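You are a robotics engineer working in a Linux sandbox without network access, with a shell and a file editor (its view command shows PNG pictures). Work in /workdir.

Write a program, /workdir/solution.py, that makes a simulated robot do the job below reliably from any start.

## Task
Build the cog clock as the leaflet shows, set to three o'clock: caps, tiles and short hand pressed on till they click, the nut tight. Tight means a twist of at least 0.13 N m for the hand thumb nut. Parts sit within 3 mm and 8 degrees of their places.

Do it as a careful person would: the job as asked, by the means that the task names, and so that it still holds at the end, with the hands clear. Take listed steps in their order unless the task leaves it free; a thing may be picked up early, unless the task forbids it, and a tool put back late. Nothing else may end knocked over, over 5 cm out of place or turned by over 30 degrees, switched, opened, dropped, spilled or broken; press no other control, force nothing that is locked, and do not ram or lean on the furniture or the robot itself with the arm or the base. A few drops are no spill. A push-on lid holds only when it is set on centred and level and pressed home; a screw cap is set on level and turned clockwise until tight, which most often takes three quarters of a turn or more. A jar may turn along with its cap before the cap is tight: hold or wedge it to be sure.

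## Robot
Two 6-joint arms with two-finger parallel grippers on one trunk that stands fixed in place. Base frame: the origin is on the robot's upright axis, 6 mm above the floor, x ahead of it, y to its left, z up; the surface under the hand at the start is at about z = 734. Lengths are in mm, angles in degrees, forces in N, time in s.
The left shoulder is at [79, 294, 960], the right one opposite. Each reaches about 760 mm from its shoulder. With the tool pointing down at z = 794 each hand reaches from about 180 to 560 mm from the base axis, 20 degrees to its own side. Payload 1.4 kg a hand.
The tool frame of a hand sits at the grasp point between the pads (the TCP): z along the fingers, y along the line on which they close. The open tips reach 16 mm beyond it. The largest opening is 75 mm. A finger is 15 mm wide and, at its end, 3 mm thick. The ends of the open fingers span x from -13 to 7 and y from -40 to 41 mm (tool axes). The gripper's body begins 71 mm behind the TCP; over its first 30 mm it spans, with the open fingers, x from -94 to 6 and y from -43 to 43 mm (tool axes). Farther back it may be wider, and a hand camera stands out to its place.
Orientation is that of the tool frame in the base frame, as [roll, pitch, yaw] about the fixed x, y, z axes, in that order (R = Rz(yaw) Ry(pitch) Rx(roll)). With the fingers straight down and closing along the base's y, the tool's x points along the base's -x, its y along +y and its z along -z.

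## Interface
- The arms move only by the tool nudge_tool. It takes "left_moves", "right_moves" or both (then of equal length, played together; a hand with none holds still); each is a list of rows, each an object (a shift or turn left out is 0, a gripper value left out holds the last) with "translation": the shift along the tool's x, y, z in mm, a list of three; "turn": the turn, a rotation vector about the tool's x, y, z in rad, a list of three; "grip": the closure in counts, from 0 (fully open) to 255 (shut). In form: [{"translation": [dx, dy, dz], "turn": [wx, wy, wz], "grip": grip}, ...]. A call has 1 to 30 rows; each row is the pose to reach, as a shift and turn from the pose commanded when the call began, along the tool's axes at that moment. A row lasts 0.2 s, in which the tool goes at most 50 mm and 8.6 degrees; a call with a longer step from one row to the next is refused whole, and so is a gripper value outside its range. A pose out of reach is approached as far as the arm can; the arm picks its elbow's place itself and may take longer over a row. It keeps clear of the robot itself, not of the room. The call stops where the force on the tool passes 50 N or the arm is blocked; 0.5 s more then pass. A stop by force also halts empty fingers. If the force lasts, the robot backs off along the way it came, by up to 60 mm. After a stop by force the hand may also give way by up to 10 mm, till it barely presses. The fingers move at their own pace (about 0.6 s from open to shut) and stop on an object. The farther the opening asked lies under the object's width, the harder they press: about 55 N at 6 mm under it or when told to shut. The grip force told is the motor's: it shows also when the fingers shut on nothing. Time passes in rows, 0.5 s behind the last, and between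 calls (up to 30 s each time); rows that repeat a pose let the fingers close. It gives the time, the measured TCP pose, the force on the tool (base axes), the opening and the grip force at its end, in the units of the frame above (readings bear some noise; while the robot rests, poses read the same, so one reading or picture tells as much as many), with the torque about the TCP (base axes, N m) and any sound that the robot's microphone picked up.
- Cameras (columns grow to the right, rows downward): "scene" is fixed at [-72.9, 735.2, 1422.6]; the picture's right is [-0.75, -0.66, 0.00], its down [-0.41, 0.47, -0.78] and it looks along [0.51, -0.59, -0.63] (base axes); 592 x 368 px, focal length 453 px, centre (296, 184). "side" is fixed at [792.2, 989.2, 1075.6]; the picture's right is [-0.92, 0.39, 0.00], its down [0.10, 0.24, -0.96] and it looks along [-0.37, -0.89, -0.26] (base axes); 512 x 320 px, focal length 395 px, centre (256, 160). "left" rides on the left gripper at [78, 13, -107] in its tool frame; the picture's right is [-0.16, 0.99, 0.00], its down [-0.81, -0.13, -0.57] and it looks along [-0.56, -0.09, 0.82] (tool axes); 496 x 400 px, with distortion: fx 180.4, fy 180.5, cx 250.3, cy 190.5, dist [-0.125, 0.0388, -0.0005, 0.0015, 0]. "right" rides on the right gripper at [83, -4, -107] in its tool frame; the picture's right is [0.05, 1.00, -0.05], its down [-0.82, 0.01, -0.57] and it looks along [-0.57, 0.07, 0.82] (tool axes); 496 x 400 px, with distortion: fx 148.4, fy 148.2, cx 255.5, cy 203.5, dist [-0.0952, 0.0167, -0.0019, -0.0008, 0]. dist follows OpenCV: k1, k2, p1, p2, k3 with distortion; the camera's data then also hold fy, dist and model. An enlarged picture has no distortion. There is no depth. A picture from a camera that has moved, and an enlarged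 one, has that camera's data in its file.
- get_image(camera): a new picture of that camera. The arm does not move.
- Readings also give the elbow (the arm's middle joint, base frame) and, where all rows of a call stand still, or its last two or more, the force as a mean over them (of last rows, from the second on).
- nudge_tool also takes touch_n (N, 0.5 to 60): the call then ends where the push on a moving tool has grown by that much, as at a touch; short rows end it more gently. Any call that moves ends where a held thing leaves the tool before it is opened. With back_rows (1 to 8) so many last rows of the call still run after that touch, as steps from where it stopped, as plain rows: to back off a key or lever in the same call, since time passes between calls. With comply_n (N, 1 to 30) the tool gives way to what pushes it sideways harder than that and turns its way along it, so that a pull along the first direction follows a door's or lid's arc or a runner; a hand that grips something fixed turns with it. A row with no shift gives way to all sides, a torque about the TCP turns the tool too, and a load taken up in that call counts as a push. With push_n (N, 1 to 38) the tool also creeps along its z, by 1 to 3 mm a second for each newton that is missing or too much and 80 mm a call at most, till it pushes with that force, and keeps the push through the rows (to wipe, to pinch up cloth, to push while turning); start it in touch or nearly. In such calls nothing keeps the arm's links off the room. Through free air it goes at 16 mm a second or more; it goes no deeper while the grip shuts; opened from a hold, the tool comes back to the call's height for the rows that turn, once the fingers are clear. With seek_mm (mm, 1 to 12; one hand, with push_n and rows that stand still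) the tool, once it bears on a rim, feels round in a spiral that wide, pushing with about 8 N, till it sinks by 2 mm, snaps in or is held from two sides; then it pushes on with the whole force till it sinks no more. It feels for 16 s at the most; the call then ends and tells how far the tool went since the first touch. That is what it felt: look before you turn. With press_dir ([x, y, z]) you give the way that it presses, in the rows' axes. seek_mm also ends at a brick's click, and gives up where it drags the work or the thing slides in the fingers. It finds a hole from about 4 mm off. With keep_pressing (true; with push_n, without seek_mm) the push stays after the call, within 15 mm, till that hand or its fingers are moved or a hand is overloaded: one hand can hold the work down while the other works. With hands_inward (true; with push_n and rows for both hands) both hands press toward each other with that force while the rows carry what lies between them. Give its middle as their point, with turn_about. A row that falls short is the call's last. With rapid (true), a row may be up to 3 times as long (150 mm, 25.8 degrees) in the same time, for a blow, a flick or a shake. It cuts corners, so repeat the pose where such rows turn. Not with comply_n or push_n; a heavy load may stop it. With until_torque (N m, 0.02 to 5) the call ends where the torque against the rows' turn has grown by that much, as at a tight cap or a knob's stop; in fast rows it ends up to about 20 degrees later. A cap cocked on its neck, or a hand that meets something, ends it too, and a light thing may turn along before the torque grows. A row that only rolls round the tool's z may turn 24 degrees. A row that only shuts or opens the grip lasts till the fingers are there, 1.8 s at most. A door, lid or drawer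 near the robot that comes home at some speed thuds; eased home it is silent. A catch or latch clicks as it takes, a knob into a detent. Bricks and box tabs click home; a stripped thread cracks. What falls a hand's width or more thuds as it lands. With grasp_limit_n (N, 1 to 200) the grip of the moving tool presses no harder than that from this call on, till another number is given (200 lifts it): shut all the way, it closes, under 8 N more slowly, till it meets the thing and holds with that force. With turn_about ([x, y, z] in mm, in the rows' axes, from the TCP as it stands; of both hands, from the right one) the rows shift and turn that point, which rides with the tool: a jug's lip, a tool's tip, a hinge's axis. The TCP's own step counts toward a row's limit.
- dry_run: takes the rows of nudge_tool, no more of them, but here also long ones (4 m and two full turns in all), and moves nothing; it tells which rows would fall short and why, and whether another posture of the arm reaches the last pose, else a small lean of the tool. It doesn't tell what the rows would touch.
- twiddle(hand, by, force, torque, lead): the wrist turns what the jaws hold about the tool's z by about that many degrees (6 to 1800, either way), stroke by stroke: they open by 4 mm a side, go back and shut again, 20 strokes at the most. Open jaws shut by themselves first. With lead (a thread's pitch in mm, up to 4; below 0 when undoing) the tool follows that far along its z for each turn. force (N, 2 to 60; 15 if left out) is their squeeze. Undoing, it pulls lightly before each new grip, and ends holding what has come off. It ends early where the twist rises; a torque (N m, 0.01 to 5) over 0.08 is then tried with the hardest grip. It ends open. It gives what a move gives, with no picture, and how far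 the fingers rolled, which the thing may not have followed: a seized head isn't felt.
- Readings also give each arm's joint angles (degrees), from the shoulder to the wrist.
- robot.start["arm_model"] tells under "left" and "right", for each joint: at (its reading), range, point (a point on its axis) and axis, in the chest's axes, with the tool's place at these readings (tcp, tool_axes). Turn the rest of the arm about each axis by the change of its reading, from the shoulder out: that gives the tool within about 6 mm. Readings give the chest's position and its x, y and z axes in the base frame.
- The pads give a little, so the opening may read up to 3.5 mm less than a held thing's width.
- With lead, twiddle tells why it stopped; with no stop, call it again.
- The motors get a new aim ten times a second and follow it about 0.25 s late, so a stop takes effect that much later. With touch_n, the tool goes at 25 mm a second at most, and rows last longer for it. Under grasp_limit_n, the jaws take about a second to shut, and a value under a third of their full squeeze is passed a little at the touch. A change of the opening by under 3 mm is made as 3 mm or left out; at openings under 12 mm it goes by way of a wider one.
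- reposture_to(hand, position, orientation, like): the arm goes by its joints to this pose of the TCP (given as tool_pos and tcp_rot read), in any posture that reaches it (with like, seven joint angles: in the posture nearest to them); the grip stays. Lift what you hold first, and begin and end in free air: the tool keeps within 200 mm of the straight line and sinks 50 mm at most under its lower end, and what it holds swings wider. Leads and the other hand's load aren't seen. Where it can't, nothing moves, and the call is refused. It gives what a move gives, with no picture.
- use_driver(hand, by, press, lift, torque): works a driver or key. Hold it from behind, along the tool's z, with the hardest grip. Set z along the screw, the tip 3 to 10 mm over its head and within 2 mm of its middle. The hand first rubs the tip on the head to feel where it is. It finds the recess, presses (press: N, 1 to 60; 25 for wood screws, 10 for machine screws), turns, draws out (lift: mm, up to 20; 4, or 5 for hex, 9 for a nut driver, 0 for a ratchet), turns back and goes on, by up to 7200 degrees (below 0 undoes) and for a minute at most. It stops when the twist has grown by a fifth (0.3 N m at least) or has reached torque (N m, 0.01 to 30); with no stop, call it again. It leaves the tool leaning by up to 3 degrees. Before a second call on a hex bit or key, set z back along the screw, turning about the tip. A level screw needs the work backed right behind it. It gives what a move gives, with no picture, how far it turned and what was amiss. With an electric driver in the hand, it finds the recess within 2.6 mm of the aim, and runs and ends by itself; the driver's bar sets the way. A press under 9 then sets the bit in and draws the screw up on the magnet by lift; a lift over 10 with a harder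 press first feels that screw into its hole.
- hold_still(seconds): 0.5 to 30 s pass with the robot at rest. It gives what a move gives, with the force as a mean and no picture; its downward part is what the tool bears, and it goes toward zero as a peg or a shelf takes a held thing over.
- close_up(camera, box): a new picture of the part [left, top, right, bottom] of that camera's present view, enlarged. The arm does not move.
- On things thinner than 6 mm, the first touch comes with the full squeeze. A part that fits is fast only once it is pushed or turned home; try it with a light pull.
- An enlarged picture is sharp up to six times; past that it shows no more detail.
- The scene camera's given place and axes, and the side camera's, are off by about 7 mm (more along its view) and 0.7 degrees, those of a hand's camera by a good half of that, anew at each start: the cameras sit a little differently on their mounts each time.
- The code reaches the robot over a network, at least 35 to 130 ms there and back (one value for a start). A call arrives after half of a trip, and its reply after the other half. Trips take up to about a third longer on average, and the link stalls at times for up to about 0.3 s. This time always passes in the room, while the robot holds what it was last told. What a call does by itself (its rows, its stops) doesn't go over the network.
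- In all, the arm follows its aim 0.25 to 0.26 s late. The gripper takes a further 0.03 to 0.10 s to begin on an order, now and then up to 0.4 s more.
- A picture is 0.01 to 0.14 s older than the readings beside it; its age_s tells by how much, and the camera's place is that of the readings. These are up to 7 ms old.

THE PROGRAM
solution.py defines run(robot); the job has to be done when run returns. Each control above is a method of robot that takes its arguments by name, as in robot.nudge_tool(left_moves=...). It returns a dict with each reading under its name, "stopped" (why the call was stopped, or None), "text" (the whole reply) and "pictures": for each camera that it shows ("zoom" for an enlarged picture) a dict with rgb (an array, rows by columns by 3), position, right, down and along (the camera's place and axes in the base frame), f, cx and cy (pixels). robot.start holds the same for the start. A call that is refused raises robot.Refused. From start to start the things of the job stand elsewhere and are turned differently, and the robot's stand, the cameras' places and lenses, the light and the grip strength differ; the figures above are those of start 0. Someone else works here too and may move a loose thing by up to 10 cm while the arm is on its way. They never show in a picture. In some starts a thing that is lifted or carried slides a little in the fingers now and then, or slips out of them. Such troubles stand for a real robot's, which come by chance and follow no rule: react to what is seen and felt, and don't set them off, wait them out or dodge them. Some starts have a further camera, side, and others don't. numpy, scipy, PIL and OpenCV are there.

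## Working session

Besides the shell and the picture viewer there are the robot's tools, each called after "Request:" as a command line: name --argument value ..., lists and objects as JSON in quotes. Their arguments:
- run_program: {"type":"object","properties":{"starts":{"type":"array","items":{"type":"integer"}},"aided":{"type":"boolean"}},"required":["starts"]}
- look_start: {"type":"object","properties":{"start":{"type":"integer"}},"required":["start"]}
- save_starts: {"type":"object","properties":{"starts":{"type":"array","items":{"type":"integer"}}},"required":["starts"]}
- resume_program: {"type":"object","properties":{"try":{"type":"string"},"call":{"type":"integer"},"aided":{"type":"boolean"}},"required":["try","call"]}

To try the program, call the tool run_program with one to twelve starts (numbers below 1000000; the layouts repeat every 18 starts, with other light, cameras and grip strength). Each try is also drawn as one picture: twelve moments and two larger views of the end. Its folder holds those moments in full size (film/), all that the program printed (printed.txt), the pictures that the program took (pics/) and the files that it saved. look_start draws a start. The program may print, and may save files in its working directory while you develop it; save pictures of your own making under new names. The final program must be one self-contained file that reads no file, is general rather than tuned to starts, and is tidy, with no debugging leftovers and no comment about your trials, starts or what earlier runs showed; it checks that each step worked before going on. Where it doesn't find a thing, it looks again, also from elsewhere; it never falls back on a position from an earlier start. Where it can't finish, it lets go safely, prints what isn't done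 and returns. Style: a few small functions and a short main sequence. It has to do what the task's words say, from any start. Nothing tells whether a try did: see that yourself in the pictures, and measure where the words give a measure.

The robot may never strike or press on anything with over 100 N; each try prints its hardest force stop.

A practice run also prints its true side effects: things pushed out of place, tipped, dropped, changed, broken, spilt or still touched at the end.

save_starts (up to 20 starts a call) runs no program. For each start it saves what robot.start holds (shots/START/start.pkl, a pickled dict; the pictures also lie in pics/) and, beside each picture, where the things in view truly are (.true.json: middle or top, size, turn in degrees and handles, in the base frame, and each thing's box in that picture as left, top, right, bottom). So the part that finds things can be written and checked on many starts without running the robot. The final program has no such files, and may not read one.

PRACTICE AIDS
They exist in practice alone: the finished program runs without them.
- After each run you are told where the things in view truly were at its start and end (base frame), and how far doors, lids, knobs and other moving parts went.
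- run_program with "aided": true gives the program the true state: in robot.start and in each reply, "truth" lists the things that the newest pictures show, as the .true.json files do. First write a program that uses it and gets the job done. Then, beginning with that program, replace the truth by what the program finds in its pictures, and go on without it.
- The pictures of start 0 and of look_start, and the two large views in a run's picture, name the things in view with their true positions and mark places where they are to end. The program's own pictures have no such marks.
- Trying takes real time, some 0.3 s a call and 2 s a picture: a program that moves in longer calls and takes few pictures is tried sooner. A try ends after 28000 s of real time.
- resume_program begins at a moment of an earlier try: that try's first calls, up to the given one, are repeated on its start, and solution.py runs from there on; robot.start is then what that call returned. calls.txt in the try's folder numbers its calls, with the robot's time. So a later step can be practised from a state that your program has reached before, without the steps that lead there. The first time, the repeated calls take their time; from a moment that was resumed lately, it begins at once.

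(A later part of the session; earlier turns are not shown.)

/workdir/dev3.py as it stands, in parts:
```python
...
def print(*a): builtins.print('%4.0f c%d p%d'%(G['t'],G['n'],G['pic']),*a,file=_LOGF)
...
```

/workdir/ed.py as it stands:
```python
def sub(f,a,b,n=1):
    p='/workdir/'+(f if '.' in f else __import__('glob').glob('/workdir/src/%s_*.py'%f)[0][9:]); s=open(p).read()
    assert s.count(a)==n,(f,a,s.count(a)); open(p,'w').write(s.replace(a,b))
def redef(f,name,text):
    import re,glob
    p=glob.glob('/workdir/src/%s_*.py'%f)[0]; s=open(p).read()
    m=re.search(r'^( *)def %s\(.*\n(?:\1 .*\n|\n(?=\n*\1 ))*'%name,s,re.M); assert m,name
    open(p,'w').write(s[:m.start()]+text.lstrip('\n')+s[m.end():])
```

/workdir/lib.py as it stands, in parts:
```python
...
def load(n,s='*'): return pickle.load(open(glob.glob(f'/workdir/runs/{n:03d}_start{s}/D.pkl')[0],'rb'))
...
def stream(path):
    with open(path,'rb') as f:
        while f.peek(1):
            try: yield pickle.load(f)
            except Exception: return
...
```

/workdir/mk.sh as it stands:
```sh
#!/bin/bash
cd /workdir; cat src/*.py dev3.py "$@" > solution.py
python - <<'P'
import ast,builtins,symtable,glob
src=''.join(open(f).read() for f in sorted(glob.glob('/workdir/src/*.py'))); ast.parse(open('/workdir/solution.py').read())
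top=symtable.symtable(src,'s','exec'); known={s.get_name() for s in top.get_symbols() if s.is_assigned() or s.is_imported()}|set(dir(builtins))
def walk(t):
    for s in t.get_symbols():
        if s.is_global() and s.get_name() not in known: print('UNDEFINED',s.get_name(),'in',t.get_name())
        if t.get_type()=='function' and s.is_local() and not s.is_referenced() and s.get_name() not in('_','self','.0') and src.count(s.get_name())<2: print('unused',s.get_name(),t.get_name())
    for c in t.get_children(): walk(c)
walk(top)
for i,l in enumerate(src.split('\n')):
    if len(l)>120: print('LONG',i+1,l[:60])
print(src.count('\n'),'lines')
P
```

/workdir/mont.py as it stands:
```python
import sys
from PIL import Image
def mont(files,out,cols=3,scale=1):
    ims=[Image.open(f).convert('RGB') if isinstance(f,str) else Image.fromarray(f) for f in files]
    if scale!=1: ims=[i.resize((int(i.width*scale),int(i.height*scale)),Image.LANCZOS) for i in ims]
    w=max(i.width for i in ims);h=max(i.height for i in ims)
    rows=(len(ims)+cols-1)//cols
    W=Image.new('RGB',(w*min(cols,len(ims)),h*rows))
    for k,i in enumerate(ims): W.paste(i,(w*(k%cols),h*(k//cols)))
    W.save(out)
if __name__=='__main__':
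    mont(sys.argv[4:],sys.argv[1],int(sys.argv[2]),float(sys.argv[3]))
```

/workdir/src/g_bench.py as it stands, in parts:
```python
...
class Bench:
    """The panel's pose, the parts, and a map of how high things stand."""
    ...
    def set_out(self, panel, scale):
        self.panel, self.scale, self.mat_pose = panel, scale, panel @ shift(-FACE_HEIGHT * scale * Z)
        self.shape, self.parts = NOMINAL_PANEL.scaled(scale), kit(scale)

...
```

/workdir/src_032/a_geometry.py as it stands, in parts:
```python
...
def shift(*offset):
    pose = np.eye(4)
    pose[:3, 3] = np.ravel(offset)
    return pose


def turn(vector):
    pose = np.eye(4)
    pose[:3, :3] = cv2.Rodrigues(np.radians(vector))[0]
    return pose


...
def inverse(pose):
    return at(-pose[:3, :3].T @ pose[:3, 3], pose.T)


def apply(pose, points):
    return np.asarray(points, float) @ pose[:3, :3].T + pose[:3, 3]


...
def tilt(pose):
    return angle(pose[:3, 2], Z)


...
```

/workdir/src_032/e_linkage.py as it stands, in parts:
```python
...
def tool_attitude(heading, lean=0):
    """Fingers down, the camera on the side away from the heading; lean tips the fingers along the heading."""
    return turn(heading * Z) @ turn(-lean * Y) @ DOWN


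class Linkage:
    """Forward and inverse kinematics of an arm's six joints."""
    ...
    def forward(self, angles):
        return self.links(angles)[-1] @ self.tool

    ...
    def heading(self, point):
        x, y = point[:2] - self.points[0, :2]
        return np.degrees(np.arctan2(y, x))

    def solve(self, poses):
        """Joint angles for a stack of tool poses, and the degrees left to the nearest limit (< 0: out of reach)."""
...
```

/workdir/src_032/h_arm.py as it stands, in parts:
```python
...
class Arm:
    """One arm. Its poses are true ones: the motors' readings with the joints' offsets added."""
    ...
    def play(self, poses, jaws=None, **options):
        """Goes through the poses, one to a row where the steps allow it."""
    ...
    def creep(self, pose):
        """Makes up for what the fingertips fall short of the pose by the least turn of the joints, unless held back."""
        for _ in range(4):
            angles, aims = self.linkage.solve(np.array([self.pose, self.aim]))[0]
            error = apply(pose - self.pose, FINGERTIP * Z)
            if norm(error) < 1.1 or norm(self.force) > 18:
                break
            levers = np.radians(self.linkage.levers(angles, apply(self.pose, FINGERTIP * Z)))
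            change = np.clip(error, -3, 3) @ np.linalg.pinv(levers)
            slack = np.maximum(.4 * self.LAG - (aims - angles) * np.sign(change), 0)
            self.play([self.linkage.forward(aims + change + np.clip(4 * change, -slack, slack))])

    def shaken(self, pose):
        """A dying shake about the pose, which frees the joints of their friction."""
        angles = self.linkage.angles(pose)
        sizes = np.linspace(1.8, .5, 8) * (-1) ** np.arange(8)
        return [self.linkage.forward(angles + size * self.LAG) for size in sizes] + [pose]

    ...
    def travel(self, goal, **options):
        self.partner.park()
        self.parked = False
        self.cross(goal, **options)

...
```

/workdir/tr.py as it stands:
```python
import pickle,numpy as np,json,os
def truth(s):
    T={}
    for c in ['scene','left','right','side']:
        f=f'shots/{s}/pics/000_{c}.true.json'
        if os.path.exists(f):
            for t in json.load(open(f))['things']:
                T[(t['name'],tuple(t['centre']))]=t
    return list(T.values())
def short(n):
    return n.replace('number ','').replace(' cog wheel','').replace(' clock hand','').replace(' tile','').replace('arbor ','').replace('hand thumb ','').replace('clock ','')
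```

View /workdir/runs/032_start40/film.png

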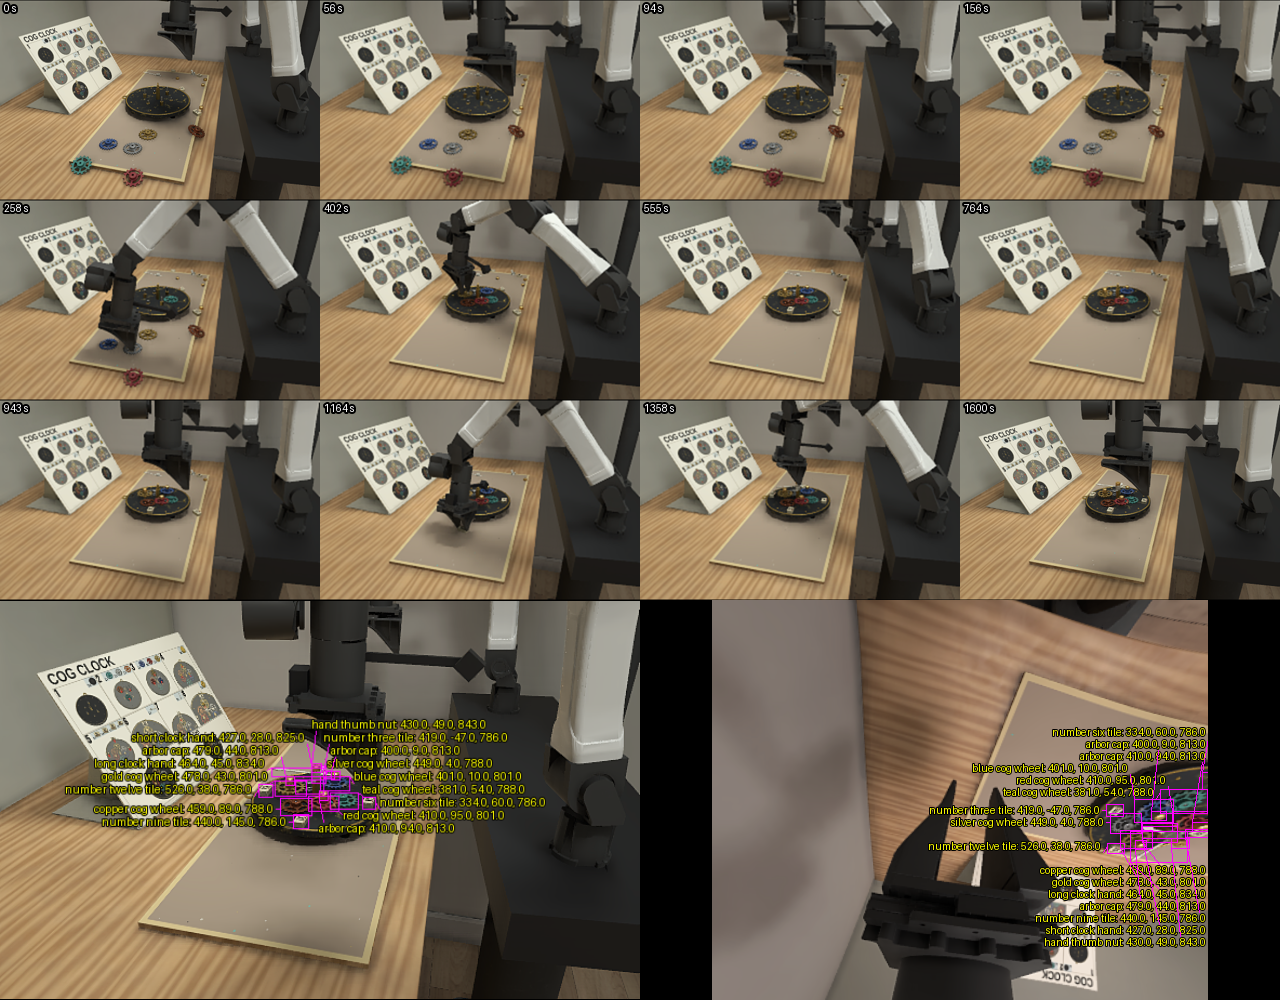

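```bash
cd /workdir && grep -nE "tile VI|-3[0-9][0-9]\.|plan" runs/032_start40/log.txt | awk -F: '$1<520' | grep -E " id |search|Trying| -3[0-9][0-9]\." | cut -c1-150 | head -70
```

```text
7:  78 c55 p30   no [ 400. -320.  761.] ( tile III 0.18 tile IX 0.17 )
10:  88 c60 p34   no [ 537. -320.  761.] ( tile VI 0.14 tile IX 0.11 )
11:  88 c61 p35   no [ 494. -333.  761.] ( red cog 0.05 cap at 12 0.05 )
13:  88 c63 p37   no [ 469. -330.  761.] ( nut 0.06 red cog 0.05 )
14:  88 c64 p38   no [ 449. -328.  761.] ( long hand 0.11 nut 0.10 )
15:  88 c65 p39   no [ 607. -315.  761.] ( cap at 12 0.04 red cog 0.04 )
44: 151 c111 p74   no [ 400. -317.  761.] ( tile VI 0.20 tile III 0.18 )
47: 166 c116 p78   no [ 537. -320.  761.] ( tile IX 0.14 tile VI 0.13 )
48: 166 c117 p79   no [ 469. -329.  761.] ( nut 0.05 cap at 8 0.03 )
55: 194 c131 p89   id tile VI [204.   9.] z-1.3 tilt 86 ( tile VI 0.36 tile III 0.17 )
172: 538 c385 p200  search tile VI [199.5   9.8 767.1]
207: 619 c434 p240   no [ 401. -319.  761.] ( tile III 0.18 tile VI 0.15 )
232: 689 c471 p270   no [ 537. -319.  761.] ( tile VI 0.21 tile III 0.14 )
233: 689 c472 p271   no [ 492. -331.  761.] ( tile VI 0.09 nut 0.05 )
234: 689 c473 p272   no [ 469. -328.  761.] ( nut 0.07 tile VI 0.04 )
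235: 689 c474 p273   no [ 449. -327.  761.] ( tile VI 0.12 tile XII 0.08 )
247: 716 c491 p287   id tile VI [192. -96.] z+5.1 tilt 84 ( tile VI 0.33 tile III 0.20 )
250: 729 c493 p288  search tile VI [187.5 -96.  770.4]
274: 785 c528 p316   no [ 400. -319.  761.] ( tile III 0.18 tile VI 0.15 )
279: 794 c535 p322   id tile VI [ 649. -237.] z+4.7 tilt 46 ( tile VI 0.36 tile XII 0.11 )
280: 794 c535 p322 Trying again: the tile VI is out of reach.
281: 794 c535 p322  search tile VI [ 652.8 -237.7  773. ]
282: 802 c538 p324   id tile VI [ 667. -261.] z-12.1 tilt 88 ( tile VI 0.33 tile VI 0.17 )
283: 802 c538 p324 Trying again: the tile VI is out of reach.
284: 802 c538 p324  search tile VI [ 667.8 -256.   755.8]
285: 808 c543 p327   no [ 538. -320.  761.] ( tile VI 0.17 tile III 0.14 )
286: 808 c544 p328   no [ 470. -329.  761.] ( nut 0.06 long hand 0.05 )
306: 857 c572 p351   no [ 400. -317.  761.] ( tile III 0.19 tile XII 0.16 )
347: 954 c631 p400   no [ 540. -319.  761.] ( tile VI 0.29 tile XII 0.15 )
348: 954 c632 p401   no [ 472. -333.  761.] ( tile VI 0.07 nut 0.06 )
349: 954 c633 p402   no [ 420. -324.  761.] ( tile III 0.49 tile VI 0.40 )
377:1017 c669 p433   id tile VI [ 415. -317.] z-11.8 tilt 32 ( tile VI 0.55 tile III 0.22 )
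379:1034 c671 p434   no [ 415. -319.  755.] ( nut 0.15 tile VI 0.13 )
380:1034 c671 p434  search tile VI [ 414.9 -319.3  754.6]
381:1040 c674 p436   no [ 389. -324.  761.] ( tile VI 0.15 tile XII 0.05 )
382:1040 c675 p437   id tile VI [ 472. -353.] z-13.6 tilt 0 ( tile VI 0.65 tile III 0.35 )
384:1048 c677 p438   id tile VI [ 474. -355.] z-15.1 tilt 1 ( tile VI 0.66 tile VI 0.66 )
```

```bash
cd /workdir && grep -A200 "PART nut" runs/032_start38/log.txt | cut -c1-170
```

```text
 856 c558 p255 PART nut
 856 c558 p255  plan right lean 25/25 j4 101 direct cost 7.5
 862 c560 p256   id nut [ 520. -302.] z-3.1 tilt 1 ( nut 0.56 nut 0.56 )
 866 c564 p256   creep [-2.  -0.5  1.1] 3 [0.8 0.3 0.4] F [ 2.9 -0.2 -0.8]
 870 c567 p257   held 0.45 vis 1.0 open 15.4/12.0 15.1/57.0 [-0.3 -0.1 -0.1  0.4  0.2 -0.2]
 870 c567 p257   seatcost 0.9 j4 51
 874 c570 p259   seat 0.46 0.39 [-2.2  2.6 17.6  0.1  0.1  0.7] F [-0.1  0.7  1.6]
 878 c573 p261   seat 0.45 0.40 [-0.6 -0.5  4.1 -0.2  0.5  0.3] F [-7.4 -3.9  2.5]
 881 c577 p263   confirm 0.43 [ 0.  -0.3  4.4] tilt 0 
 904 c594 p266   stroke [14 13 12 11 11]  o15.4 dz-3 r6.4 n7 [-0.4 -1.3  0.5] [-0.2 -0.2  0.2]
 922 c611 p269   stroke [15  9  9 13  7]  o15.1 dz-3 r6.4 n9 [ 0.2 -0.7 -0.1] [-2.1 -1.1  0.4]
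 941 c629 p272   stroke [12 10  8  6 11]  o15.1 dz-3 r6.4 n10 [ 0.1 -0.6 -0.7] [-2.5 -1.5  0.5]
 958 c644 p274   stroke [15 14  9  5  8]  o15.4 dz-3 r6.4 n7 [-0.1 -0.8 -0.7] [-1.1 -0.7  0.5]
 973 c657 p276   stroke [16 14  8  8  8]  o14.8 dz-3 r6.3 n5 [ 0.  -0.5 -0.3] [-0.7 -0.   0.4]
 998 c681 p279   stroke [14 13  8  7 11]  o15.3 dz-2 r6.2 n16 [-1.1 -1.7 -2.2] [-1.9 -0.2  0.6]
1020 c703 p282   stroke [13 11  8 13 10]  o15.3 dz-4 r6.0 n14 [0.  0.6 0.9] [-2.2  0.5  0.6]
1040 c721 p285   stroke [15 13  9  7  7]  o14.8 dz-3 r5.9 n10 [ 1.1 -0.7  0.5] [-2.1 -3.4  0.5]
1057 c736 p287   stroke [ 8 11  9  7  5]  o15.4 dz-3 r5.7 n7 [ 1.  -1.   0.3] [-1.4 -1.9  0.4]
1072 c748 p289   stroke [11 13 13  9 13]  o15.1 dz-2 r5.5 n4 [-0.4 -1.1 -0.2] [-0.6 -1.   0.5]
1093 c769 p292   stroke [ 8  7  8  7 11]  o15.0 dz-4 r5.4 n13 [-0.1  0.   0.2] [ 0.  -0.8  0.3]
1117 c792 p295   stroke [11 11 15 16 10]  o15.5 dz-2 r5.2 n15 [-3.3 -3.  -6.8] [0.7 0.2 0.2]
1130 c807 p298   MISS r5.1 n13 [9.7 1.4 5.1]
1136 c814 p300   panel 0.39 [-1.   5.3 -0.2]
1139 c817 p301   MISS r4.7 n8 [-5.1  5.4  8. ]
1145 c824 p303   panel 0.37 [-2.2 -4.3  0.2]
1151 c830 p304   MISS r4.3 n11 [17.7  0.4  7.8]
1164 c844 p308   panel 0.36 [ 0.5  5.2 -0.2]
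1164 c845 p309   confirm 0.43 [-0.1  0.1  2. ] tilt 0 
1164 c845 p309 Trying again: the nut is not yet down tight.
1166 c847 p310   MISS r3.9 n9 [8.9 1.  8.1]
1187 c865 p313   stroke [11  9 12  9  8]  o14.8 dz-3 r5.0 n10 [0.8 0.8 0.6] [-1.1 -2.5  0.4]
1201 c877 p315   stroke [13 11 10  9  9]  o15.3 dz-2 r4.8 n4 [0.7 0.1 0.1] [-0.6 -2.5  0.4]
1220 c896 p318   stroke [15 13  7  8  7]  o15.4 dz-3 r4.6 n11 [-0.3  0.8  0.7] [-1.9 -3.2  0.6]
1240 c915 p321   stroke [15  9  5  9  8]  o14.6 dz-2 r4.5 n11 [-1.1 -0.7  0.3] [-1.2 -2.4  0.5]
1266 c939 p324   stroke [ 5 10  6 11  7]  o15.4 dz-3 r4.3 n16 [-0.5 -2.3 -0.3] [-2.  -2.3  0.6]
1288 c961 p327   stroke [11  9 12  6  6]  o15.3 dz-2 r4.2 n14 [-3.7 -1.1 -2.3] [-2.2 -2.   0.5]
1305 c980 p330   stroke [39 77] T o15.5 dz-3 r4.0 n14 [-1.7 -1.5 -4.2] [-3.5 -4.3  0.6]
1305 c981 p331   panel 0.20 [-0.1 -0.7 -6.9]
1330 c999 p333   stroke [10 11 12  8  7  7 11]  o15.4 dz-2 r3.8 n9 [ 0.8 -0.4 -0.7] [-6.1 -6.1 -6.1]
1352 c1020 p336   stroke [17 14 11  9 10]  o14.7 dz-2 r3.7 n13 [-0.2 -0.2 -0.1] [-5.  -5.  -6.2]
1375 c1042 p339   stroke [ 9 10  8 17 32]  o15.4 dz-2 r3.5 n14 [-0.8  0.9 -1.6] [-6.1 -5.4 -6.1]
1386 c1054 p342   stroke [38 48] T o15.3 dz-4 r3.4 n7 [ 0.5 -0.5 -0.1] [-6.3 -5.1 -6.1]
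1394 c1063 p344   stroke [50 59] T o15.4 dz-3 r3.2 n4 [ 0.3 -0.9 -0.2] [-4.6 -4.5 -6.4]
1397 c1067 p346   confirm 0.43 [0.2 0.3 0. ] tilt 1 
1397 c1067 p346 TIGHT 54 base 10 sd 10.9 1 -1 0 0 0 -2 7 22 28 38 40 49 panel [-5.8 -3.3 -7.2]
1402 c1068 p346 END real 2325 s, in calls 2019, cpu 167 rss 190 panel moved [-7.9 -5.2 -7.6]
```

```bash
cd /workdir && sed -n 772,776p runs/032_start38/calls.txt | cut -c1-300; python - <<'E'
from lib import *
for i,d in enumerate(stream('runs/032_start38/D.pkl')):
    if 288<=i<=313:
        tip=apply(inverse(d['panel'])@d['tool'],16*Z); print(i,d['n'],d['side'],d['tag'],tip.round(1),'lean %.1f'%(180-tilt(d['tool'])),d['opening'],d['panel'][:3,3].round(1))
E
```

```text
772 1095.3 s nudge_tool
773 1096.3 s nudge_tool
774 1097.2 s nudge_tool
775 1097.3 s close_up
776 1098.4 s nudge_tool
288 737 right track_panel [-2.1  7.9 67.7] lean 30.7 29.4 [541.2 -14.5 768.6]
289 740 right track_panel [-2.5 -0.2 62.5] lean 29.9 29.4 [542.6 -17.2 768.6]
290 749 right track_panel [-2.6  7.1 65.8] lean 30.6 29.1 [542.1 -15.2 768.6]
291 755 right track_panel [-1.  -0.9 62.7] lean 29.4 29.1 [542.6 -16.8 768.6]
292 760 right track_panel [-1.3 -1.4 60. ] lean 29.3 29.1 [543.1 -16.6 768.6]
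293 770 right track_panel [-2.2  7.5 66. ] lean 30.8 29.0 [542.4 -15.9 768.6]
294 775 right track_panel [-1.4 -0.  61.5] lean 29.7 29.0 [542.8 -16.7 768.6]
295 780 right track_panel [ 0.8 -2.8 59.3] lean 29.0 29.0 [542.8 -16.2 768.6]
296 793 right track_panel [-3.7 10.8 69.9] lean 31.5 29.3 [543.4 -16.5 768.6]
297 799 right track_panel [-2.4 10.1 66.9] lean 32.2 29.3 [540.9 -16.5 768.6]
298 804 right track_panel [-2.9 12.3 64.9] lean 33.7 29.3 [537.8 -18.3 768.6]
299 808 right track_panel [-6.8 -3.  64.6] lean 33.9 27.7 [536.9 -19.9 768.6]
300 814 right track_panel [-9.3  0.9 66.5] lean 33.2 27.2 [537.6 -22.1 768.6]
301 815 right track_panel [-8.3 -4.5 66.5] lean 33.2 27.2 [542.8 -20.7 768.6]
302 818 right track_panel [-2.  18.4 66.5] lean 33.7 28.0 [542.8 -20.7 768.6]
303 824 right track_panel [-2.4 16.6 66.7] lean 32.8 27.9 [540.7 -19.1 768.6]
304 828 right track_panel [-1.6 18.9 65.3] lean 32.8 27.6 [536.3 -17.2 768.6]
305 831 right track_panel [-1.4 13.5 64.5] lean 32.8 27.9 [534.  -16.5 768.6]
306 837 right track_panel [-2.6 13.5 65.7] lean 32.3 27.9 [535.4 -17.2 768.6]
307 839 right track_panel [-2.1 10.9 65.3] lean 32.4 27.9 [536.7 -16.8 768.6]
308 844 right track_panel [  6.3 -10.   68.8] lean 28.5 39.8 [535.9 -17.  768.6]
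309 845 right sight_seated [  5.8 -15.2  68.8] lean 28.5 39.8 [541.1 -17.1 768.6]
310 847 right track_panel [-2.1 -2.6 79.8] lean 29.9 28.7 [541.1 -17.1 768.6]
311 848 right track_panel [ 1.2 -2.  79.8] lean 29.9 28.7 [540.2 -13.8 768.6]
312 854 right track_panel [-1.5  0.9 66.6] lean 30.3 28.7 [540.2 -13.8 768.6]
313 857 right track_panel [-2.4  1.  63.8] lean 30.2 28.7 [540.6 -14.8 768.6]
```

```bash
cd /workdir && cat > t24.py <<'E'
def main(robot):
    b=Bench(); arms=[Arm(robot,s,b) for s in ('left','right')]; arms[0].partner,arms[1].partner=arms[::-1]
    b.set_out(shift(541,-15,760)@turn(-90*Z),1.)
    L=[]; play=Arm.play
    def logged(s,poses,*a,**k):
        play(s,poses,*a,**k); an,ai=s.linkage.solve(np.array([s.pose,s.aim]))[0]; L.append((s.side,G.get('tag'),len(poses),an,ai,s.pose,s.aim,s.force,G.get('goal')))
    Arm.play=logged
    for a,(x,y) in ((arms[1],(541,-15)),(arms[0],(530,120))):
        h0=a.linkage.heading(np.array([x,y,0]))
        way=[shift(x,y,880)@tool_attitude(h0+h,30)@shift(-2.5,0,-16) for h in range(48,-49,-8)]
        G['tag']='travel'; a.travel(way[0],jaws=29); G['goal']=way[0]
        for k in range(3):
            G['tag']='fwd'; a.play(way); G['tag']='back'; a.play(way[::-1]); G['tag']='still'; a.play([a.aim]); G['tag']='creep'
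            for j in range(3): a.creep(way[0])
            G['tag']='still'; a.play([a.aim])
        G['tag']='shake'; a.play(a.shaken(way[0]))
    pickle.dump(L,open('L.pkl','wb'))
E
./mk.sh t24.py
```

```text
1642 lines
```

Request:
run_program --starts '[38,40,50]' --aided true

```text
start 38: the program ran to its end; ended at 108 s after 73 calls; force stops 0; side effects: none; picture: runs/033_start38/film.png
truly, at the start (base frame, mm): copper cog wheel middle [353.0, 133.0, 746.0], turned -133.0 degrees; silver cog wheel middle [484.0, 184.0, 748.0], turned -42.0 degrees; teal cog wheel middle [669.0, 233.0, 748.0], turned 143.0 degrees; gold cog wheel middle [404.0, 323.0, 748.0], turned 48.0 degrees; red cog wheel middle [503.0, 276.0, 748.0], turned -160.0 degrees; blue cog wheel middle [581.0, 226.0, 748.0], turned -72.0 degrees; long clock hand middle [677.0, -288.0, 746.0], turned -104.0 degrees; arbor cap middle [449.0, -298.0, 747.0], turned 0.0 degrees; arbor cap middle [565.0, -368.0, 747.0], turned -88.0 degrees; arbor cap middle [381.0, -110.0, 747.0], turned 69.0 degrees; number twelve tile middle [398.0, -287.0, 747.0], turned 51.0 degrees; number three tile middle [556.0, -414.0, 736.0], turned 116.0 degrees; number six tile middle [387.0, -161.0, 747.0], turned -32.0 degrees; number nine tile middle [385.0, -39.0, 747.0], turned 145.0 degrees; short clock hand middle [513.0, -244.0, 746.0], turned 91.0 degrees; hand thumb nut middle [508.0, -309.0, 747.0], turned 172.0 degrees
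truly, at the end (base frame, mm): copper cog wheel middle [353.0, 133.0, 746.0], turned -133.0 degrees; silver cog wheel middle [484.0, 184.0, 748.0], turned -42.0 degrees; teal cog wheel middle [669.0, 233.0, 748.0], turned 143.0 degrees; gold cog wheel middle [404.0, 323.0, 748.0], turned 48.0 degrees; red cog wheel middle [503.0, 276.0, 748.0], turned -160.0 degrees; blue cog wheel middle [581.0, 226.0, 748.0], turned -72.0 degrees; long clock hand middle [677.0, -288.0, 746.0], turned -104.0 degrees; arbor cap middle [449.0, -298.0, 747.0], turned 0.0 degrees; arbor cap middle [381.0, -110.0, 747.0], turned 69.0 degrees; number twelve tile middle [398.0, -287.0, 747.0], turned 51.0 degrees; number three tile middle [556.0, -414.0, 736.0], turned 116.0 degrees; number six tile middle [387.0, -161.0, 747.0], turned -32.0 degrees; number nine tile middle [385.0, -39.0, 747.0], turned 145.0 degrees; short clock hand middle [513.0, -244.0, 746.0], turned 91.0 degrees; hand thumb nut middle [508.0, -309.0, 747.0], turned 172.0 degrees; clock panel middle [545.0, -24.0, 787.0], turned -86.0 degrees

start 40: the program ran to its end; ended at 105 s after 76 calls; force stops 0; side effects: none; picture: runs/033_start40/film.png
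truly, at the start (base frame, mm): copper cog wheel middle [284.0, 198.0, 759.0], turned -8.0 degrees; silver cog wheel middle [461.0, 314.0, 760.0], turned -56.0 degrees; teal cog wheel middle [576.0, 400.0, 757.0], turned -21.0 degrees; gold cog wheel middle [431.0, 240.0, 760.0], turned 98.0 degrees; red cog wheel middle [433.0, 421.0, 756.0], turned 88.0 degrees; blue cog wheel middle [534.0, 305.0, 760.0], turned 34.0 degrees; long clock hand middle [507.0, -265.0, 758.0], turned -23.0 degrees; arbor cap middle [382.0, -219.0, 759.0], turned 50.0 degrees; arbor cap middle [267.0, -160.0, 759.0], turned -123.0 degrees; arbor cap middle [272.0, 47.0, 759.0], turned -126.0 degrees; number twelve tile middle [286.0, 87.0, 759.0], turned -51.0 degrees; number three tile middle [284.0, -268.0, 759.0], turned 143.0 degrees; number six tile middle [411.0, -324.0, 754.0], turned 82.0 degrees; number nine tile middle [354.0, -102.0, 759.0], turned 109.0 degrees; short clock hand middle [317.0, -314.0, 758.0], turned -80.0 degrees; hand thumb nut middle [257.0, -223.0, 759.0], turned 139.0 degrees
truly, at the end (base frame, mm): copper cog wheel middle [284.0, 198.0, 759.0], turned -8.0 degrees; silver cog wheel middle [461.0, 314.0, 760.0], turned -56.0 degrees; teal cog wheel middle [576.0, 400.0, 757.0], turned -21.0 degrees; gold cog wheel middle [431.0, 240.0, 760.0], turned 98.0 degrees; red cog wheel middle [433.0, 421.0, 756.0], turned 88.0 degrees; blue cog wheel middle [534.0, 305.0, 760.0], turned 34.0 degrees; long clock hand middle [507.0, -265.0, 758.0], turned -23.0 degrees; arbor cap middle [382.0, -219.0, 759.0], turned 50.0 degrees; arbor cap middle [267.0, -160.0, 759.0], turned -123.0 degrees; arbor cap middle [272.0, 47.0, 759.0], turned -126.0 degrees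; number twelve tile middle [286.0, 87.0, 759.0], turned -51.0 degrees; number three tile middle [284.0, -268.0, 759.0], turned 143.0 degrees; number six tile middle [411.0, -324.0, 754.0], turned 82.0 degrees; number nine tile middle [354.0, -102.0, 759.0], turned 109.0 degrees; short clock hand middle [317.0, -314.0, 758.0], turned -80.0 degrees; hand thumb nut middle [257.0, -223.0, 759.0], turned 139.0 degrees

start 50: the program ran to its end; ended at 91 s after 58 calls; force stops 0; side effects: none; picture: runs/033_start50/film.png
truly, at the start (base frame, mm): copper cog wheel middle [516.0, 353.0, 765.0], turned -136.0 degrees; silver cog wheel middle [411.0, 388.0, 765.0], turned -19.0 degrees; teal cog wheel middle [705.0, 320.0, 761.0], turned -27.0 degrees; gold cog wheel middle [643.0, 397.0, 765.0], turned 110.0 degrees; red cog wheel middle [407.0, 295.0, 765.0], turned 173.0 degrees; blue cog wheel middle [532.0, 450.0, 765.0], turned 79.0 degrees; long clock hand middle [685.0, -57.0, 763.0], turned 44.0 degrees; arbor cap middle [499.0, -92.0, 765.0], turned -91.0 degrees; arbor cap middle [603.0, -124.0, 765.0], turned -154.0 degrees; arbor cap middle [364.0, -180.0, 755.0], turned -99.0 degrees; number twelve tile middle [429.0, -234.0, 764.0], turned -166.0 degrees; number three tile middle [435.0, -80.0, 764.0], turned -28.0 degrees; number six tile middle [419.0, -170.0, 764.0], turned -95.0 degrees; number nine tile middle [365.0, -241.0, 759.0], turned 92.0 degrees; short clock hand middle [364.0, -122.0, 764.0], turned 172.0 degrees; hand thumb nut middle [545.0, -67.0, 764.0], turned -179.0 degrees
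truly, at the end (base frame, mm): copper cog wheel middle [516.0, 353.0, 765.0], turned -136.0 degrees; silver cog wheel middle [411.0, 388.0, 765.0], turned -19.0 degrees; teal cog wheel middle [705.0, 320.0, 761.0], turned -27.0 degrees; gold cog wheel middle [643.0, 397.0, 765.0], turned 110.0 degrees; red cog wheel middle [407.0, 295.0, 765.0], turned 173.0 degrees; blue cog wheel middle [532.0, 450.0, 765.0], turned 79.0 degrees; long clock hand middle [685.0, -57.0, 763.0], turned 44.0 degrees; arbor cap middle [499.0, -92.0, 765.0], turned -91.0 degrees; arbor cap middle [603.0, -124.0, 765.0], turned -154.0 degrees; arbor cap middle [364.0, -180.0, 755.0], turned -99.0 degrees; number twelve tile middle [429.0, -234.0, 764.0], turned -166.0 degrees; number three tile middle [435.0, -80.0, 764.0], turned -28.0 degrees; number six tile middle [419.0, -170.0, 764.0], turned -95.0 degrees; number nine tile middle [365.0, -241.0, 759.0], turned 92.0 degrees; short clock hand middle [364.0, -122.0, 764.0], turned 172.0 degrees; hand thumb nut middle [545.0, -67.0, 764.0], turned -179.0 degrees
```

```bash
cd /workdir && cat > an28.py <<'E'
from lib import *
import sys
L=pickle.load(open(f'runs/{int(sys.argv[1]):03d}_start{sys.argv[2]}/L.pkl','rb')); last=None
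for side,tag,n,an,ai,P,A,F,g in L[int(sys.argv[3]):int(sys.argv[4])]:
    if g is not None: print(side[0],'%-5s'%tag,'lead',(ai-an)[:5].round(2),'moved',(an-last)[:5].round(2) if tag in('creep','still') else '','err',apply(P-g,16*Z).round(1))
    last=an
E
python an28.py 33 38 0 40
```

```text
r fwd   lead [ 0.06  0.73 -1.31  2.51  1.27] moved  err [5.4 2.8 1.6]
r back  lead [-0.2   0.57 -0.69  2.28 -1.34] moved  err [7.1 2.1 3.3]
r still lead [-0.14 -0.22  1.04 -0.26 -0.75] moved [-0.06  0.79 -1.73  2.54 -0.59] err [2.1 0.2 2.8]
r creep lead [-0.08 -1.08  2.62 -0.51 -0.81] moved [ 0.23  1.42 -1.37  1.01  0.05] err [-0.6  1.3 -4.4]
r creep lead [-0.06 -0.97  1.67 -0.32 -0.69] moved [-0.17 -0.42  0.72  0.68 -0.03] err [-4.2 -2.2 -4.9]
r creep lead [-0.04 -0.29  1.17 -0.73 -0.66] moved [ 0.18 -0.75 -1.32 -0.11 -0.04] err [0.2 2.2 9.2]
r creep lead [-0.06 -0.21  0.68 -0.45 -0.28] moved [-0.19  0.61  0.66  0.22 -0.05] err [-2.5 -1.1 -0.2]
r creep lead [-0.08 -0.61  1.72 -0.93 -0.2 ] moved [ 0.01  0.95 -2.12  0.01  0.03] err [2.8 1.5 2. ]
r creep lead [ 0.01  0.66 -2.28  1.24 -0.11] moved [-0.11 -1.29  4.29 -0.46 -0.14] err [-6.8 -3.9 -7.9]
r creep lead [-0.02  0.32 -1.18 -0.19 -0.41] moved [ 0.23  0.12 -1.49 -0.67  0.13] err [-0.5  1.3 -0.7]
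r creep lead [ 0.02 -0.48  0.48 -0.2  -0.2 ] moved [-0.23  0.38 -1.65  0.36 -0.05] err [3.7 1.1 4.2]
r creep lead [ 0.07  0.53 -2.1   0.92 -0.22] moved [ 0.04 -0.56  2.9  -0.19 -0.05] err [-4.  -2.3 -5.6]
r creep lead [ 0.1   0.14  0.01 -0.54 -0.39] moved [ 0.05  0.07 -2.48 -0.26  0.09] err [4.4 2.2 7.1]
r creep lead [-0.01  0.14 -0.63  0.79 -0.31] moved [-0.14  0.11  1.18  0.04 -0.03] err [ 1.2 -0.8 -0.2]
r creep lead [ 0.09  0.35 -0.75  0.6  -0.33] moved [ 0.11 -0.49  0.37  0.31 -0.03] err [-1.1 -0.7  2.2]
r still lead [ 0.11  0.17 -0.15  0.36 -0.35] moved [-0.02  0.17 -0.6   0.25  0.02] err [-0.3 -0.6  3.5]
r fwd   lead [ 0.04 -0.46  1.12  0.17  0.71] moved  err [3.8 0.5 1.4]
r back  lead [ 0.02 -0.2   0.66  0.86 -0.84] moved  err [5.8 0.3 1.9]
r still lead [ 0.04 -0.15  0.45  0.34 -0.54] moved [-0.02 -0.05  0.2   0.52 -0.3 ] err [ 3.2 -0.4  1. ]
r creep lead [ 0.06 -0.33  0.42  0.54 -0.58] moved [ 0.18  0.08  0.25  0.18 -0.02] err [ 0.6  0.3 -1.2]
r creep lead [ 0.04 -0.51 -0.01  0.64 -0.54] moved [-0.02  0.    0.47  0.08 -0.06] err [-1.1 -0.6 -3.8]
r creep lead [ 0.09 -0.69  0.85 -0.39 -0.52] moved [-0.04 -0.04 -1.19  0.63 -0.03] err [ 0.3 -0.1  2.3]
r creep lead [-0.07  0.59 -1.18  0.1  -0.31] moved [ 0.2  -0.23  2.09 -0.55 -0.17] err [-5.1 -0.2 -6. ]
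r creep lead [ 0.05 -0.68  0.88 -0.6  -0.13] moved [-0.25  0.59 -2.34  0.   -0.01] err [2.8 1.1 0.8]
r creep lead [-0.03  0.29 -1.27  1.31 -0.27] moved [ 0.12 -1.09  2.41 -0.52  0.  ] err [-2.1  0.1 -1.2]
r creep lead [ 0.03 -0.78  1.81 -0.73 -0.11] moved [-0.19  1.01 -3.25  0.77  0.01] err [4.9 1.3 5.8]
r creep lead [-0.14  0.41 -1.65  0.77 -0.1 ] moved [ 0.22 -0.81  3.79 -0.03 -0.06] err [-7.1 -2.1 -6.7]
r creep lead [ 0.01  0.04 -1.06 -0.12 -0.16] moved [ 0.13  0.02 -0.95 -0.65 -0.01] err [-2.2  1.8 -1.2]
r creep lead [-0.04 -0.2  -0.02 -0.25  0.16] moved [-0.28 -0.07 -1.15 -0.14  0.06] err [3.6 1.4 5.7]
r creep lead [-0.04  0.37 -1.23  1.02  0.1 ] moved [ 0.01 -0.21  1.75 -0.27  0.02] err [-0.7 -0.6 -1.4]
r creep lead [-0.02 -0.05 -0.73 -0.12  0.08] moved [ 0.1   0.01 -0.61  0.63 -0.03] err [-1.7 -0.   1.1]
r still lead [ 0.01  0.34 -1.45  0.35  0.09] moved [-0.03 -0.39  0.71 -0.47 -0.02] err [-1.6 -0.2  1.4]
r fwd   lead [-0.05  0.94 -1.42  2.62  1.04] moved  err [5.6 3.4 3.4]
r back  lead [-0.11  0.76 -1.3   2.74 -1.38] moved  err [7.6 1.3 2.3]
r still lead [-0.1   0.61 -0.96  1.21 -0.72] moved [-0.01  0.15 -0.33  1.53 -0.66] err [2.6 0.2 1.4]
r creep lead [ 0.05  0.02 -0.57  0.64 -0.56] moved [ 0.12  0.5   0.73  0.92 -0.2 ] err [-4.8 -1.6 -8. ]
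```

```bash
cd /workdir && python - <<'E'
from lib import *
for s in (38,40,50):
    L=pickle.load(open(f'runs/033_start{s}/L.pkl','rb'))
    for side in ('right','left'):
        R=[l for l in L if l[0]==side and l[1] in('creep','still')]
        S=pickle.load(open(f'shots/0/start.pkl','rb')); k=Linkage(S['arm_model'][side],S['chest position'])
        print(s,side,len(R),'angles',R[0][3].round(),'margin',k.solve(R[0][6][None])[1].round(1),'lead sd',np.std([l[4]-l[3] for l in R],0),'mean',np.mean([l[4]-l[3] for l in R],0))
print(k.low,k.high)
E
python an28.py 33 50 0 22;python an28.py 33 38 52 64
```

```text
38 right 42 angles [ 27.  63.  29.  68.  68. -48.] margin [8.3] lead sd [0.06 0.51 1.19 0.68 0.23 0.19] mean [ 0.01 -0.06 -0.08  0.05 -0.33 -0.25]
38 left 9 angles [ 26.  41.  68.  50. 113.  48.] margin [37.1] lead sd [0.06 0.11 0.19 0.25 0.14 0.11] mean [-0.03  0.08  0.03  0.32  0.35  0.4 ]
40 right 42 angles [ 27.  63.  29.  68.  67. -47.] margin [8.3] lead sd [0.07 0.5  1.18 0.58 0.25 0.3 ] mean [-0.07 -0.13  0.28 -0.09 -0.13 -0.24]
40 left 12 angles [ 26.  41.  68.  51. 113.  48.] margin [37.1] lead sd [0.06 0.16 0.17 0.19 0.06 0.11] mean [-0.02  0.04 -0.07  0.19  0.52  0.25]
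50 right 22 angles [ 27.  62.  31.  67.  67. -48.] margin [8.3] lead sd [0.04 0.38 0.61 0.54 0.17 0.12] mean [-0.01  0.08 -0.33  0.08 -0.29 -0.28]
50 left 14 angles [ 26.  41.  68.  50. 113.  48.] margin [37.1] lead sd [0.04 0.26 0.34 0.46 0.07 0.14] mean [ 0.05  0.1  -0.09  0.32  0.42  0.4 ]
[-148.  -88.    2.  -88.    2. -118.] [173. 118. 175.  88. 178. 118.]
r fwd   lead [0.05 0.19 0.11 2.23 1.1 ] moved  err [8.2 4.1 4. ]
r back  lead [-0.08  0.74 -1.19  2.96 -1.23] moved  err [8.6 2.  3. ]
r still lead [-0.05  0.31 -0.19  0.66 -0.64] moved [-0.03  0.43 -1.    2.31 -0.59] err [ 2.8 -0.1  2.2]
r creep lead [-0.02 -0.04  0.54  0.27 -0.53] moved [ 0.22  0.4  -0.12  0.72 -0.16] err [-1.5  0.7 -1.5]
r creep lead [-0.04 -0.32  0.29 -0.34 -0.3 ] moved [-0.16  0.02 -0.28  0.18 -0.06] err [-0.6 -0.4 -0.3]
r still lead [-0.06 -0.27 -0.02 -0.35 -0.35] moved [ 0.02 -0.06  0.3   0.01  0.05] err [-1.6 -0.8 -1.5]
r fwd   lead [-0.02  1.03 -1.64  2.91  1.04] moved  err [6.3 3.5 3.3]
r back  lead [-0.01  0.92 -1.43  2.76 -0.99] moved  err [7.5 1.3 3.3]
r still lead [-0.04  0.64 -0.92  1.   -0.47] moved [ 0.03  0.27 -0.52  1.77 -0.52] err [ 2.  -0.   1.9]
r creep lead [-0.05  0.65 -0.69  1.04 -0.54] moved [0.21 0.06 0.67 0.19 0.04] err [-2.   0.2 -2.4]
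r creep lead [-0.04 -0.37  0.19 -0.41 -0.39] moved [-0.14  0.29 -1.06  0.64 -0.02] err [-0.6 -0.7 -0.1]
r still lead [-0.02 -0.36  0.19 -0.36 -0.31] moved [-0.02 -0.01 -0.   -0.05 -0.08] err [-0.4 -0.6  0.1]
r fwd   lead [ 0.06  0.57 -0.73  2.3   1.04] moved  err [6.6 2.8 3.2]
r back  lead [-0.01  1.16 -1.88  3.01 -1.03] moved  err [7.3 1.1 3.4]
r still lead [ 0.02  0.8  -1.14  1.15 -0.41] moved [-0.02  0.35 -0.74  1.86 -0.62] err [ 2.2 -0.3  2.5]
r creep lead [-0.01  0.19 -0.02  0.6  -0.53] moved [ 0.2   0.74 -0.15  0.76  0.09] err [-2.1 -0.5 -4.5]
r creep lead [ 0.04 -0.31  0.47 -0.61 -0.26] moved [-0.17 -0.07 -0.89  0.11 -0.23] err [ 0.9 -0.1  0.9]
r creep lead [-0.04  0.41 -0.44  0.34 -0.29] moved [ 0.17 -0.51  0.99 -0.47 -0.01] err [-0.6  1.   0.9]
r shake lead [ 0.09  0.56 -0.86  0.56 -0.22] moved  err [ 0.8 -1.2  1.1]
r travel lead [-0.2  -0.02 -0.18  0.39  0.55] moved  err [-229.9 -344.9   81.7]
l travel lead [ 0.29 -0.13  0.35 -0.59  0.77] moved  err [-10.7 134.9  -0.3]
l fwd   lead [-0.17  0.41 -0.52  1.9  -1.12] moved  err [ 4.1 -3.5  1.8]
l back  lead [0.09 0.19 0.04 1.48 1.33] moved  err [ 4.3 -4.6  2.5]
l still lead [0.02 0.19 0.01 0.47 0.55] moved [ 0.08 -0.    0.03  1.01  0.78] err [ 1.3 -2.1  1.8]
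l creep lead [-0.09  0.29 -0.15  0.62  0.28] moved [-0.12 -0.04  0.54  0.05  0.32] err [-0.4  0.9 -0.6]
l creep lead [0.09 0.03 0.15 0.06 0.18] moved [ 0.06  0.17 -0.41  0.22 -0.01] err [ 0.1  0.1 -0.1]
l still lead [0.03 0.04 0.12 0.05 0.16] moved [ 0.06 -0.02  0.03  0.01  0.02] err [-0.2 -0.3 -0.1]
l fwd   lead [-0.17  0.53 -0.68  1.98 -1.16] moved  err [ 3.8 -3.4  2. ]
l back  lead [0.07 0.05 0.24 1.22 1.15] moved  err [ 4.  -4.2  2.2]
l still lead [-0.02  0.04 -0.06  0.2   0.28] moved [0.08 0.   0.3  1.03 0.87] err [ 0.  -0.9  0.1]
```

```bash
cd /workdir && cat > e32.py <<'E'
from ed import *
sub('h','''            self.play([self.linkage.forward(aims + change + np.clip(4 * change, -slack, slack))])
''','''            change += np.clip(2 * change, -slack, slack)
            self.play([self.linkage.forward(aims + share * change) for share in (.3, .7, 1, 1, 1)])
''')
E
python e32.py
cat > t24.py <<'E'
def main(robot):
    b=Bench(); arms=[Arm(robot,s,b) for s in ('left','right')]; arms[0].partner,arms[1].partner=arms[::-1]
    b.set_out(shift(541,-15,760)@turn(-90*Z),1.)
    L=[]; play=Arm.play
    def logged(s,poses,*a,**k):
        play(s,poses,*a,**k); an,ai=s.linkage.solve(np.array([s.pose,s.aim]))[0]; L.append((s.side,G.get('tag'),len(poses),an,ai,s.pose,s.aim,s.force,G.get('goal')))
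    Arm.play=logged
    for a,(x,y) in ((arms[1],(541,-15)),(arms[0],(530,120))):
        h0=a.linkage.heading(np.array([x,y,0]))
        way=[shift(x,y,880)@tool_attitude(h0+h,30)@shift(-2.5,0,-16) for h in range(48,-49,-8)]
        G['tag']='travel'; a.travel(way[0],jaws=29); G['goal']=way[0]
        for k in range(4):
            G['tag']='fwd'; a.play(way); G['tag']='back'; a.play(way[::-1]+way[:1]*3*(k>0)); G['tag']='still'
            if k==0 and a.side=='right':
                for j in range(10): a.play([a.aim])
            G['tag']='creep'
            for j in range(3): a.creep(way[0])
            G['tag']='still'; a.play([a.aim])
    pickle.dump(L,open('L.pkl','wb'))
E
./mk.sh t24.py
```

```text
1643 lines
```

Request:
run_program --starts '[38]' --aided true

```text
start 38: the program ran to its end; ended at 173 s after 92 calls; force stops 0; side effects: none; picture: runs/034_start38/film.png
truly, at the start (base frame, mm): copper cog wheel middle [353.0, 133.0, 746.0], turned -133.0 degrees; silver cog wheel middle [484.0, 184.0, 748.0], turned -42.0 degrees; teal cog wheel middle [669.0, 233.0, 748.0], turned 143.0 degrees; gold cog wheel middle [404.0, 323.0, 748.0], turned 48.0 degrees; red cog wheel middle [503.0, 276.0, 748.0], turned -160.0 degrees; blue cog wheel middle [581.0, 226.0, 748.0], turned -72.0 degrees; long clock hand middle [677.0, -288.0, 746.0], turned -104.0 degrees; arbor cap middle [449.0, -298.0, 747.0], turned 0.0 degrees; arbor cap middle [565.0, -368.0, 747.0], turned -88.0 degrees; arbor cap middle [381.0, -110.0, 747.0], turned 69.0 degrees; number twelve tile middle [398.0, -287.0, 747.0], turned 51.0 degrees; number three tile middle [556.0, -414.0, 736.0], turned 116.0 degrees; number six tile middle [387.0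, -161.0, 747.0], turned -32.0 degrees; number nine tile middle [385.0, -39.0, 747.0], turned 145.0 degrees; short clock hand middle [513.0, -244.0, 746.0], turned 91.0 degrees; hand thumb nut middle [508.0, -309.0, 747.0], turned 172.0 degrees
truly, at the end (base frame, mm): copper cog wheel middle [353.0, 133.0, 746.0], turned -133.0 degrees; silver cog wheel middle [484.0, 184.0, 748.0], turned -42.0 degrees; teal cog wheel middle [669.0, 233.0, 748.0], turned 143.0 degrees; gold cog wheel middle [404.0, 323.0, 748.0], turned 48.0 degrees; red cog wheel middle [503.0, 276.0, 748.0], turned -160.0 degrees; blue cog wheel middle [581.0, 226.0, 748.0], turned -72.0 degrees; long clock hand middle [677.0, -288.0, 746.0], turned -104.0 degrees; arbor cap middle [449.0, -298.0, 747.0], turned 0.0 degrees; arbor cap middle [381.0, -110.0, 747.0], turned 69.0 degrees; number twelve tile middle [398.0, -287.0, 747.0], turned 51.0 degrees; number three tile middle [556.0, -414.0, 736.0], turned 116.0 degrees; number six tile middle [387.0, -161.0, 747.0], turned -32.0 degrees; number nine tile middle [385.0, -39.0, 747.0], turned 145.0 degrees; short clock hand middle [513.0, -244.0, 746.0], turned 91.0 degrees; hand thumb nut middle [508.0, -309.0, 747.0], turned 172.0 degrees; clock panel middle [545.0, -24.0, 787.0], turned -86.0 degrees
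```

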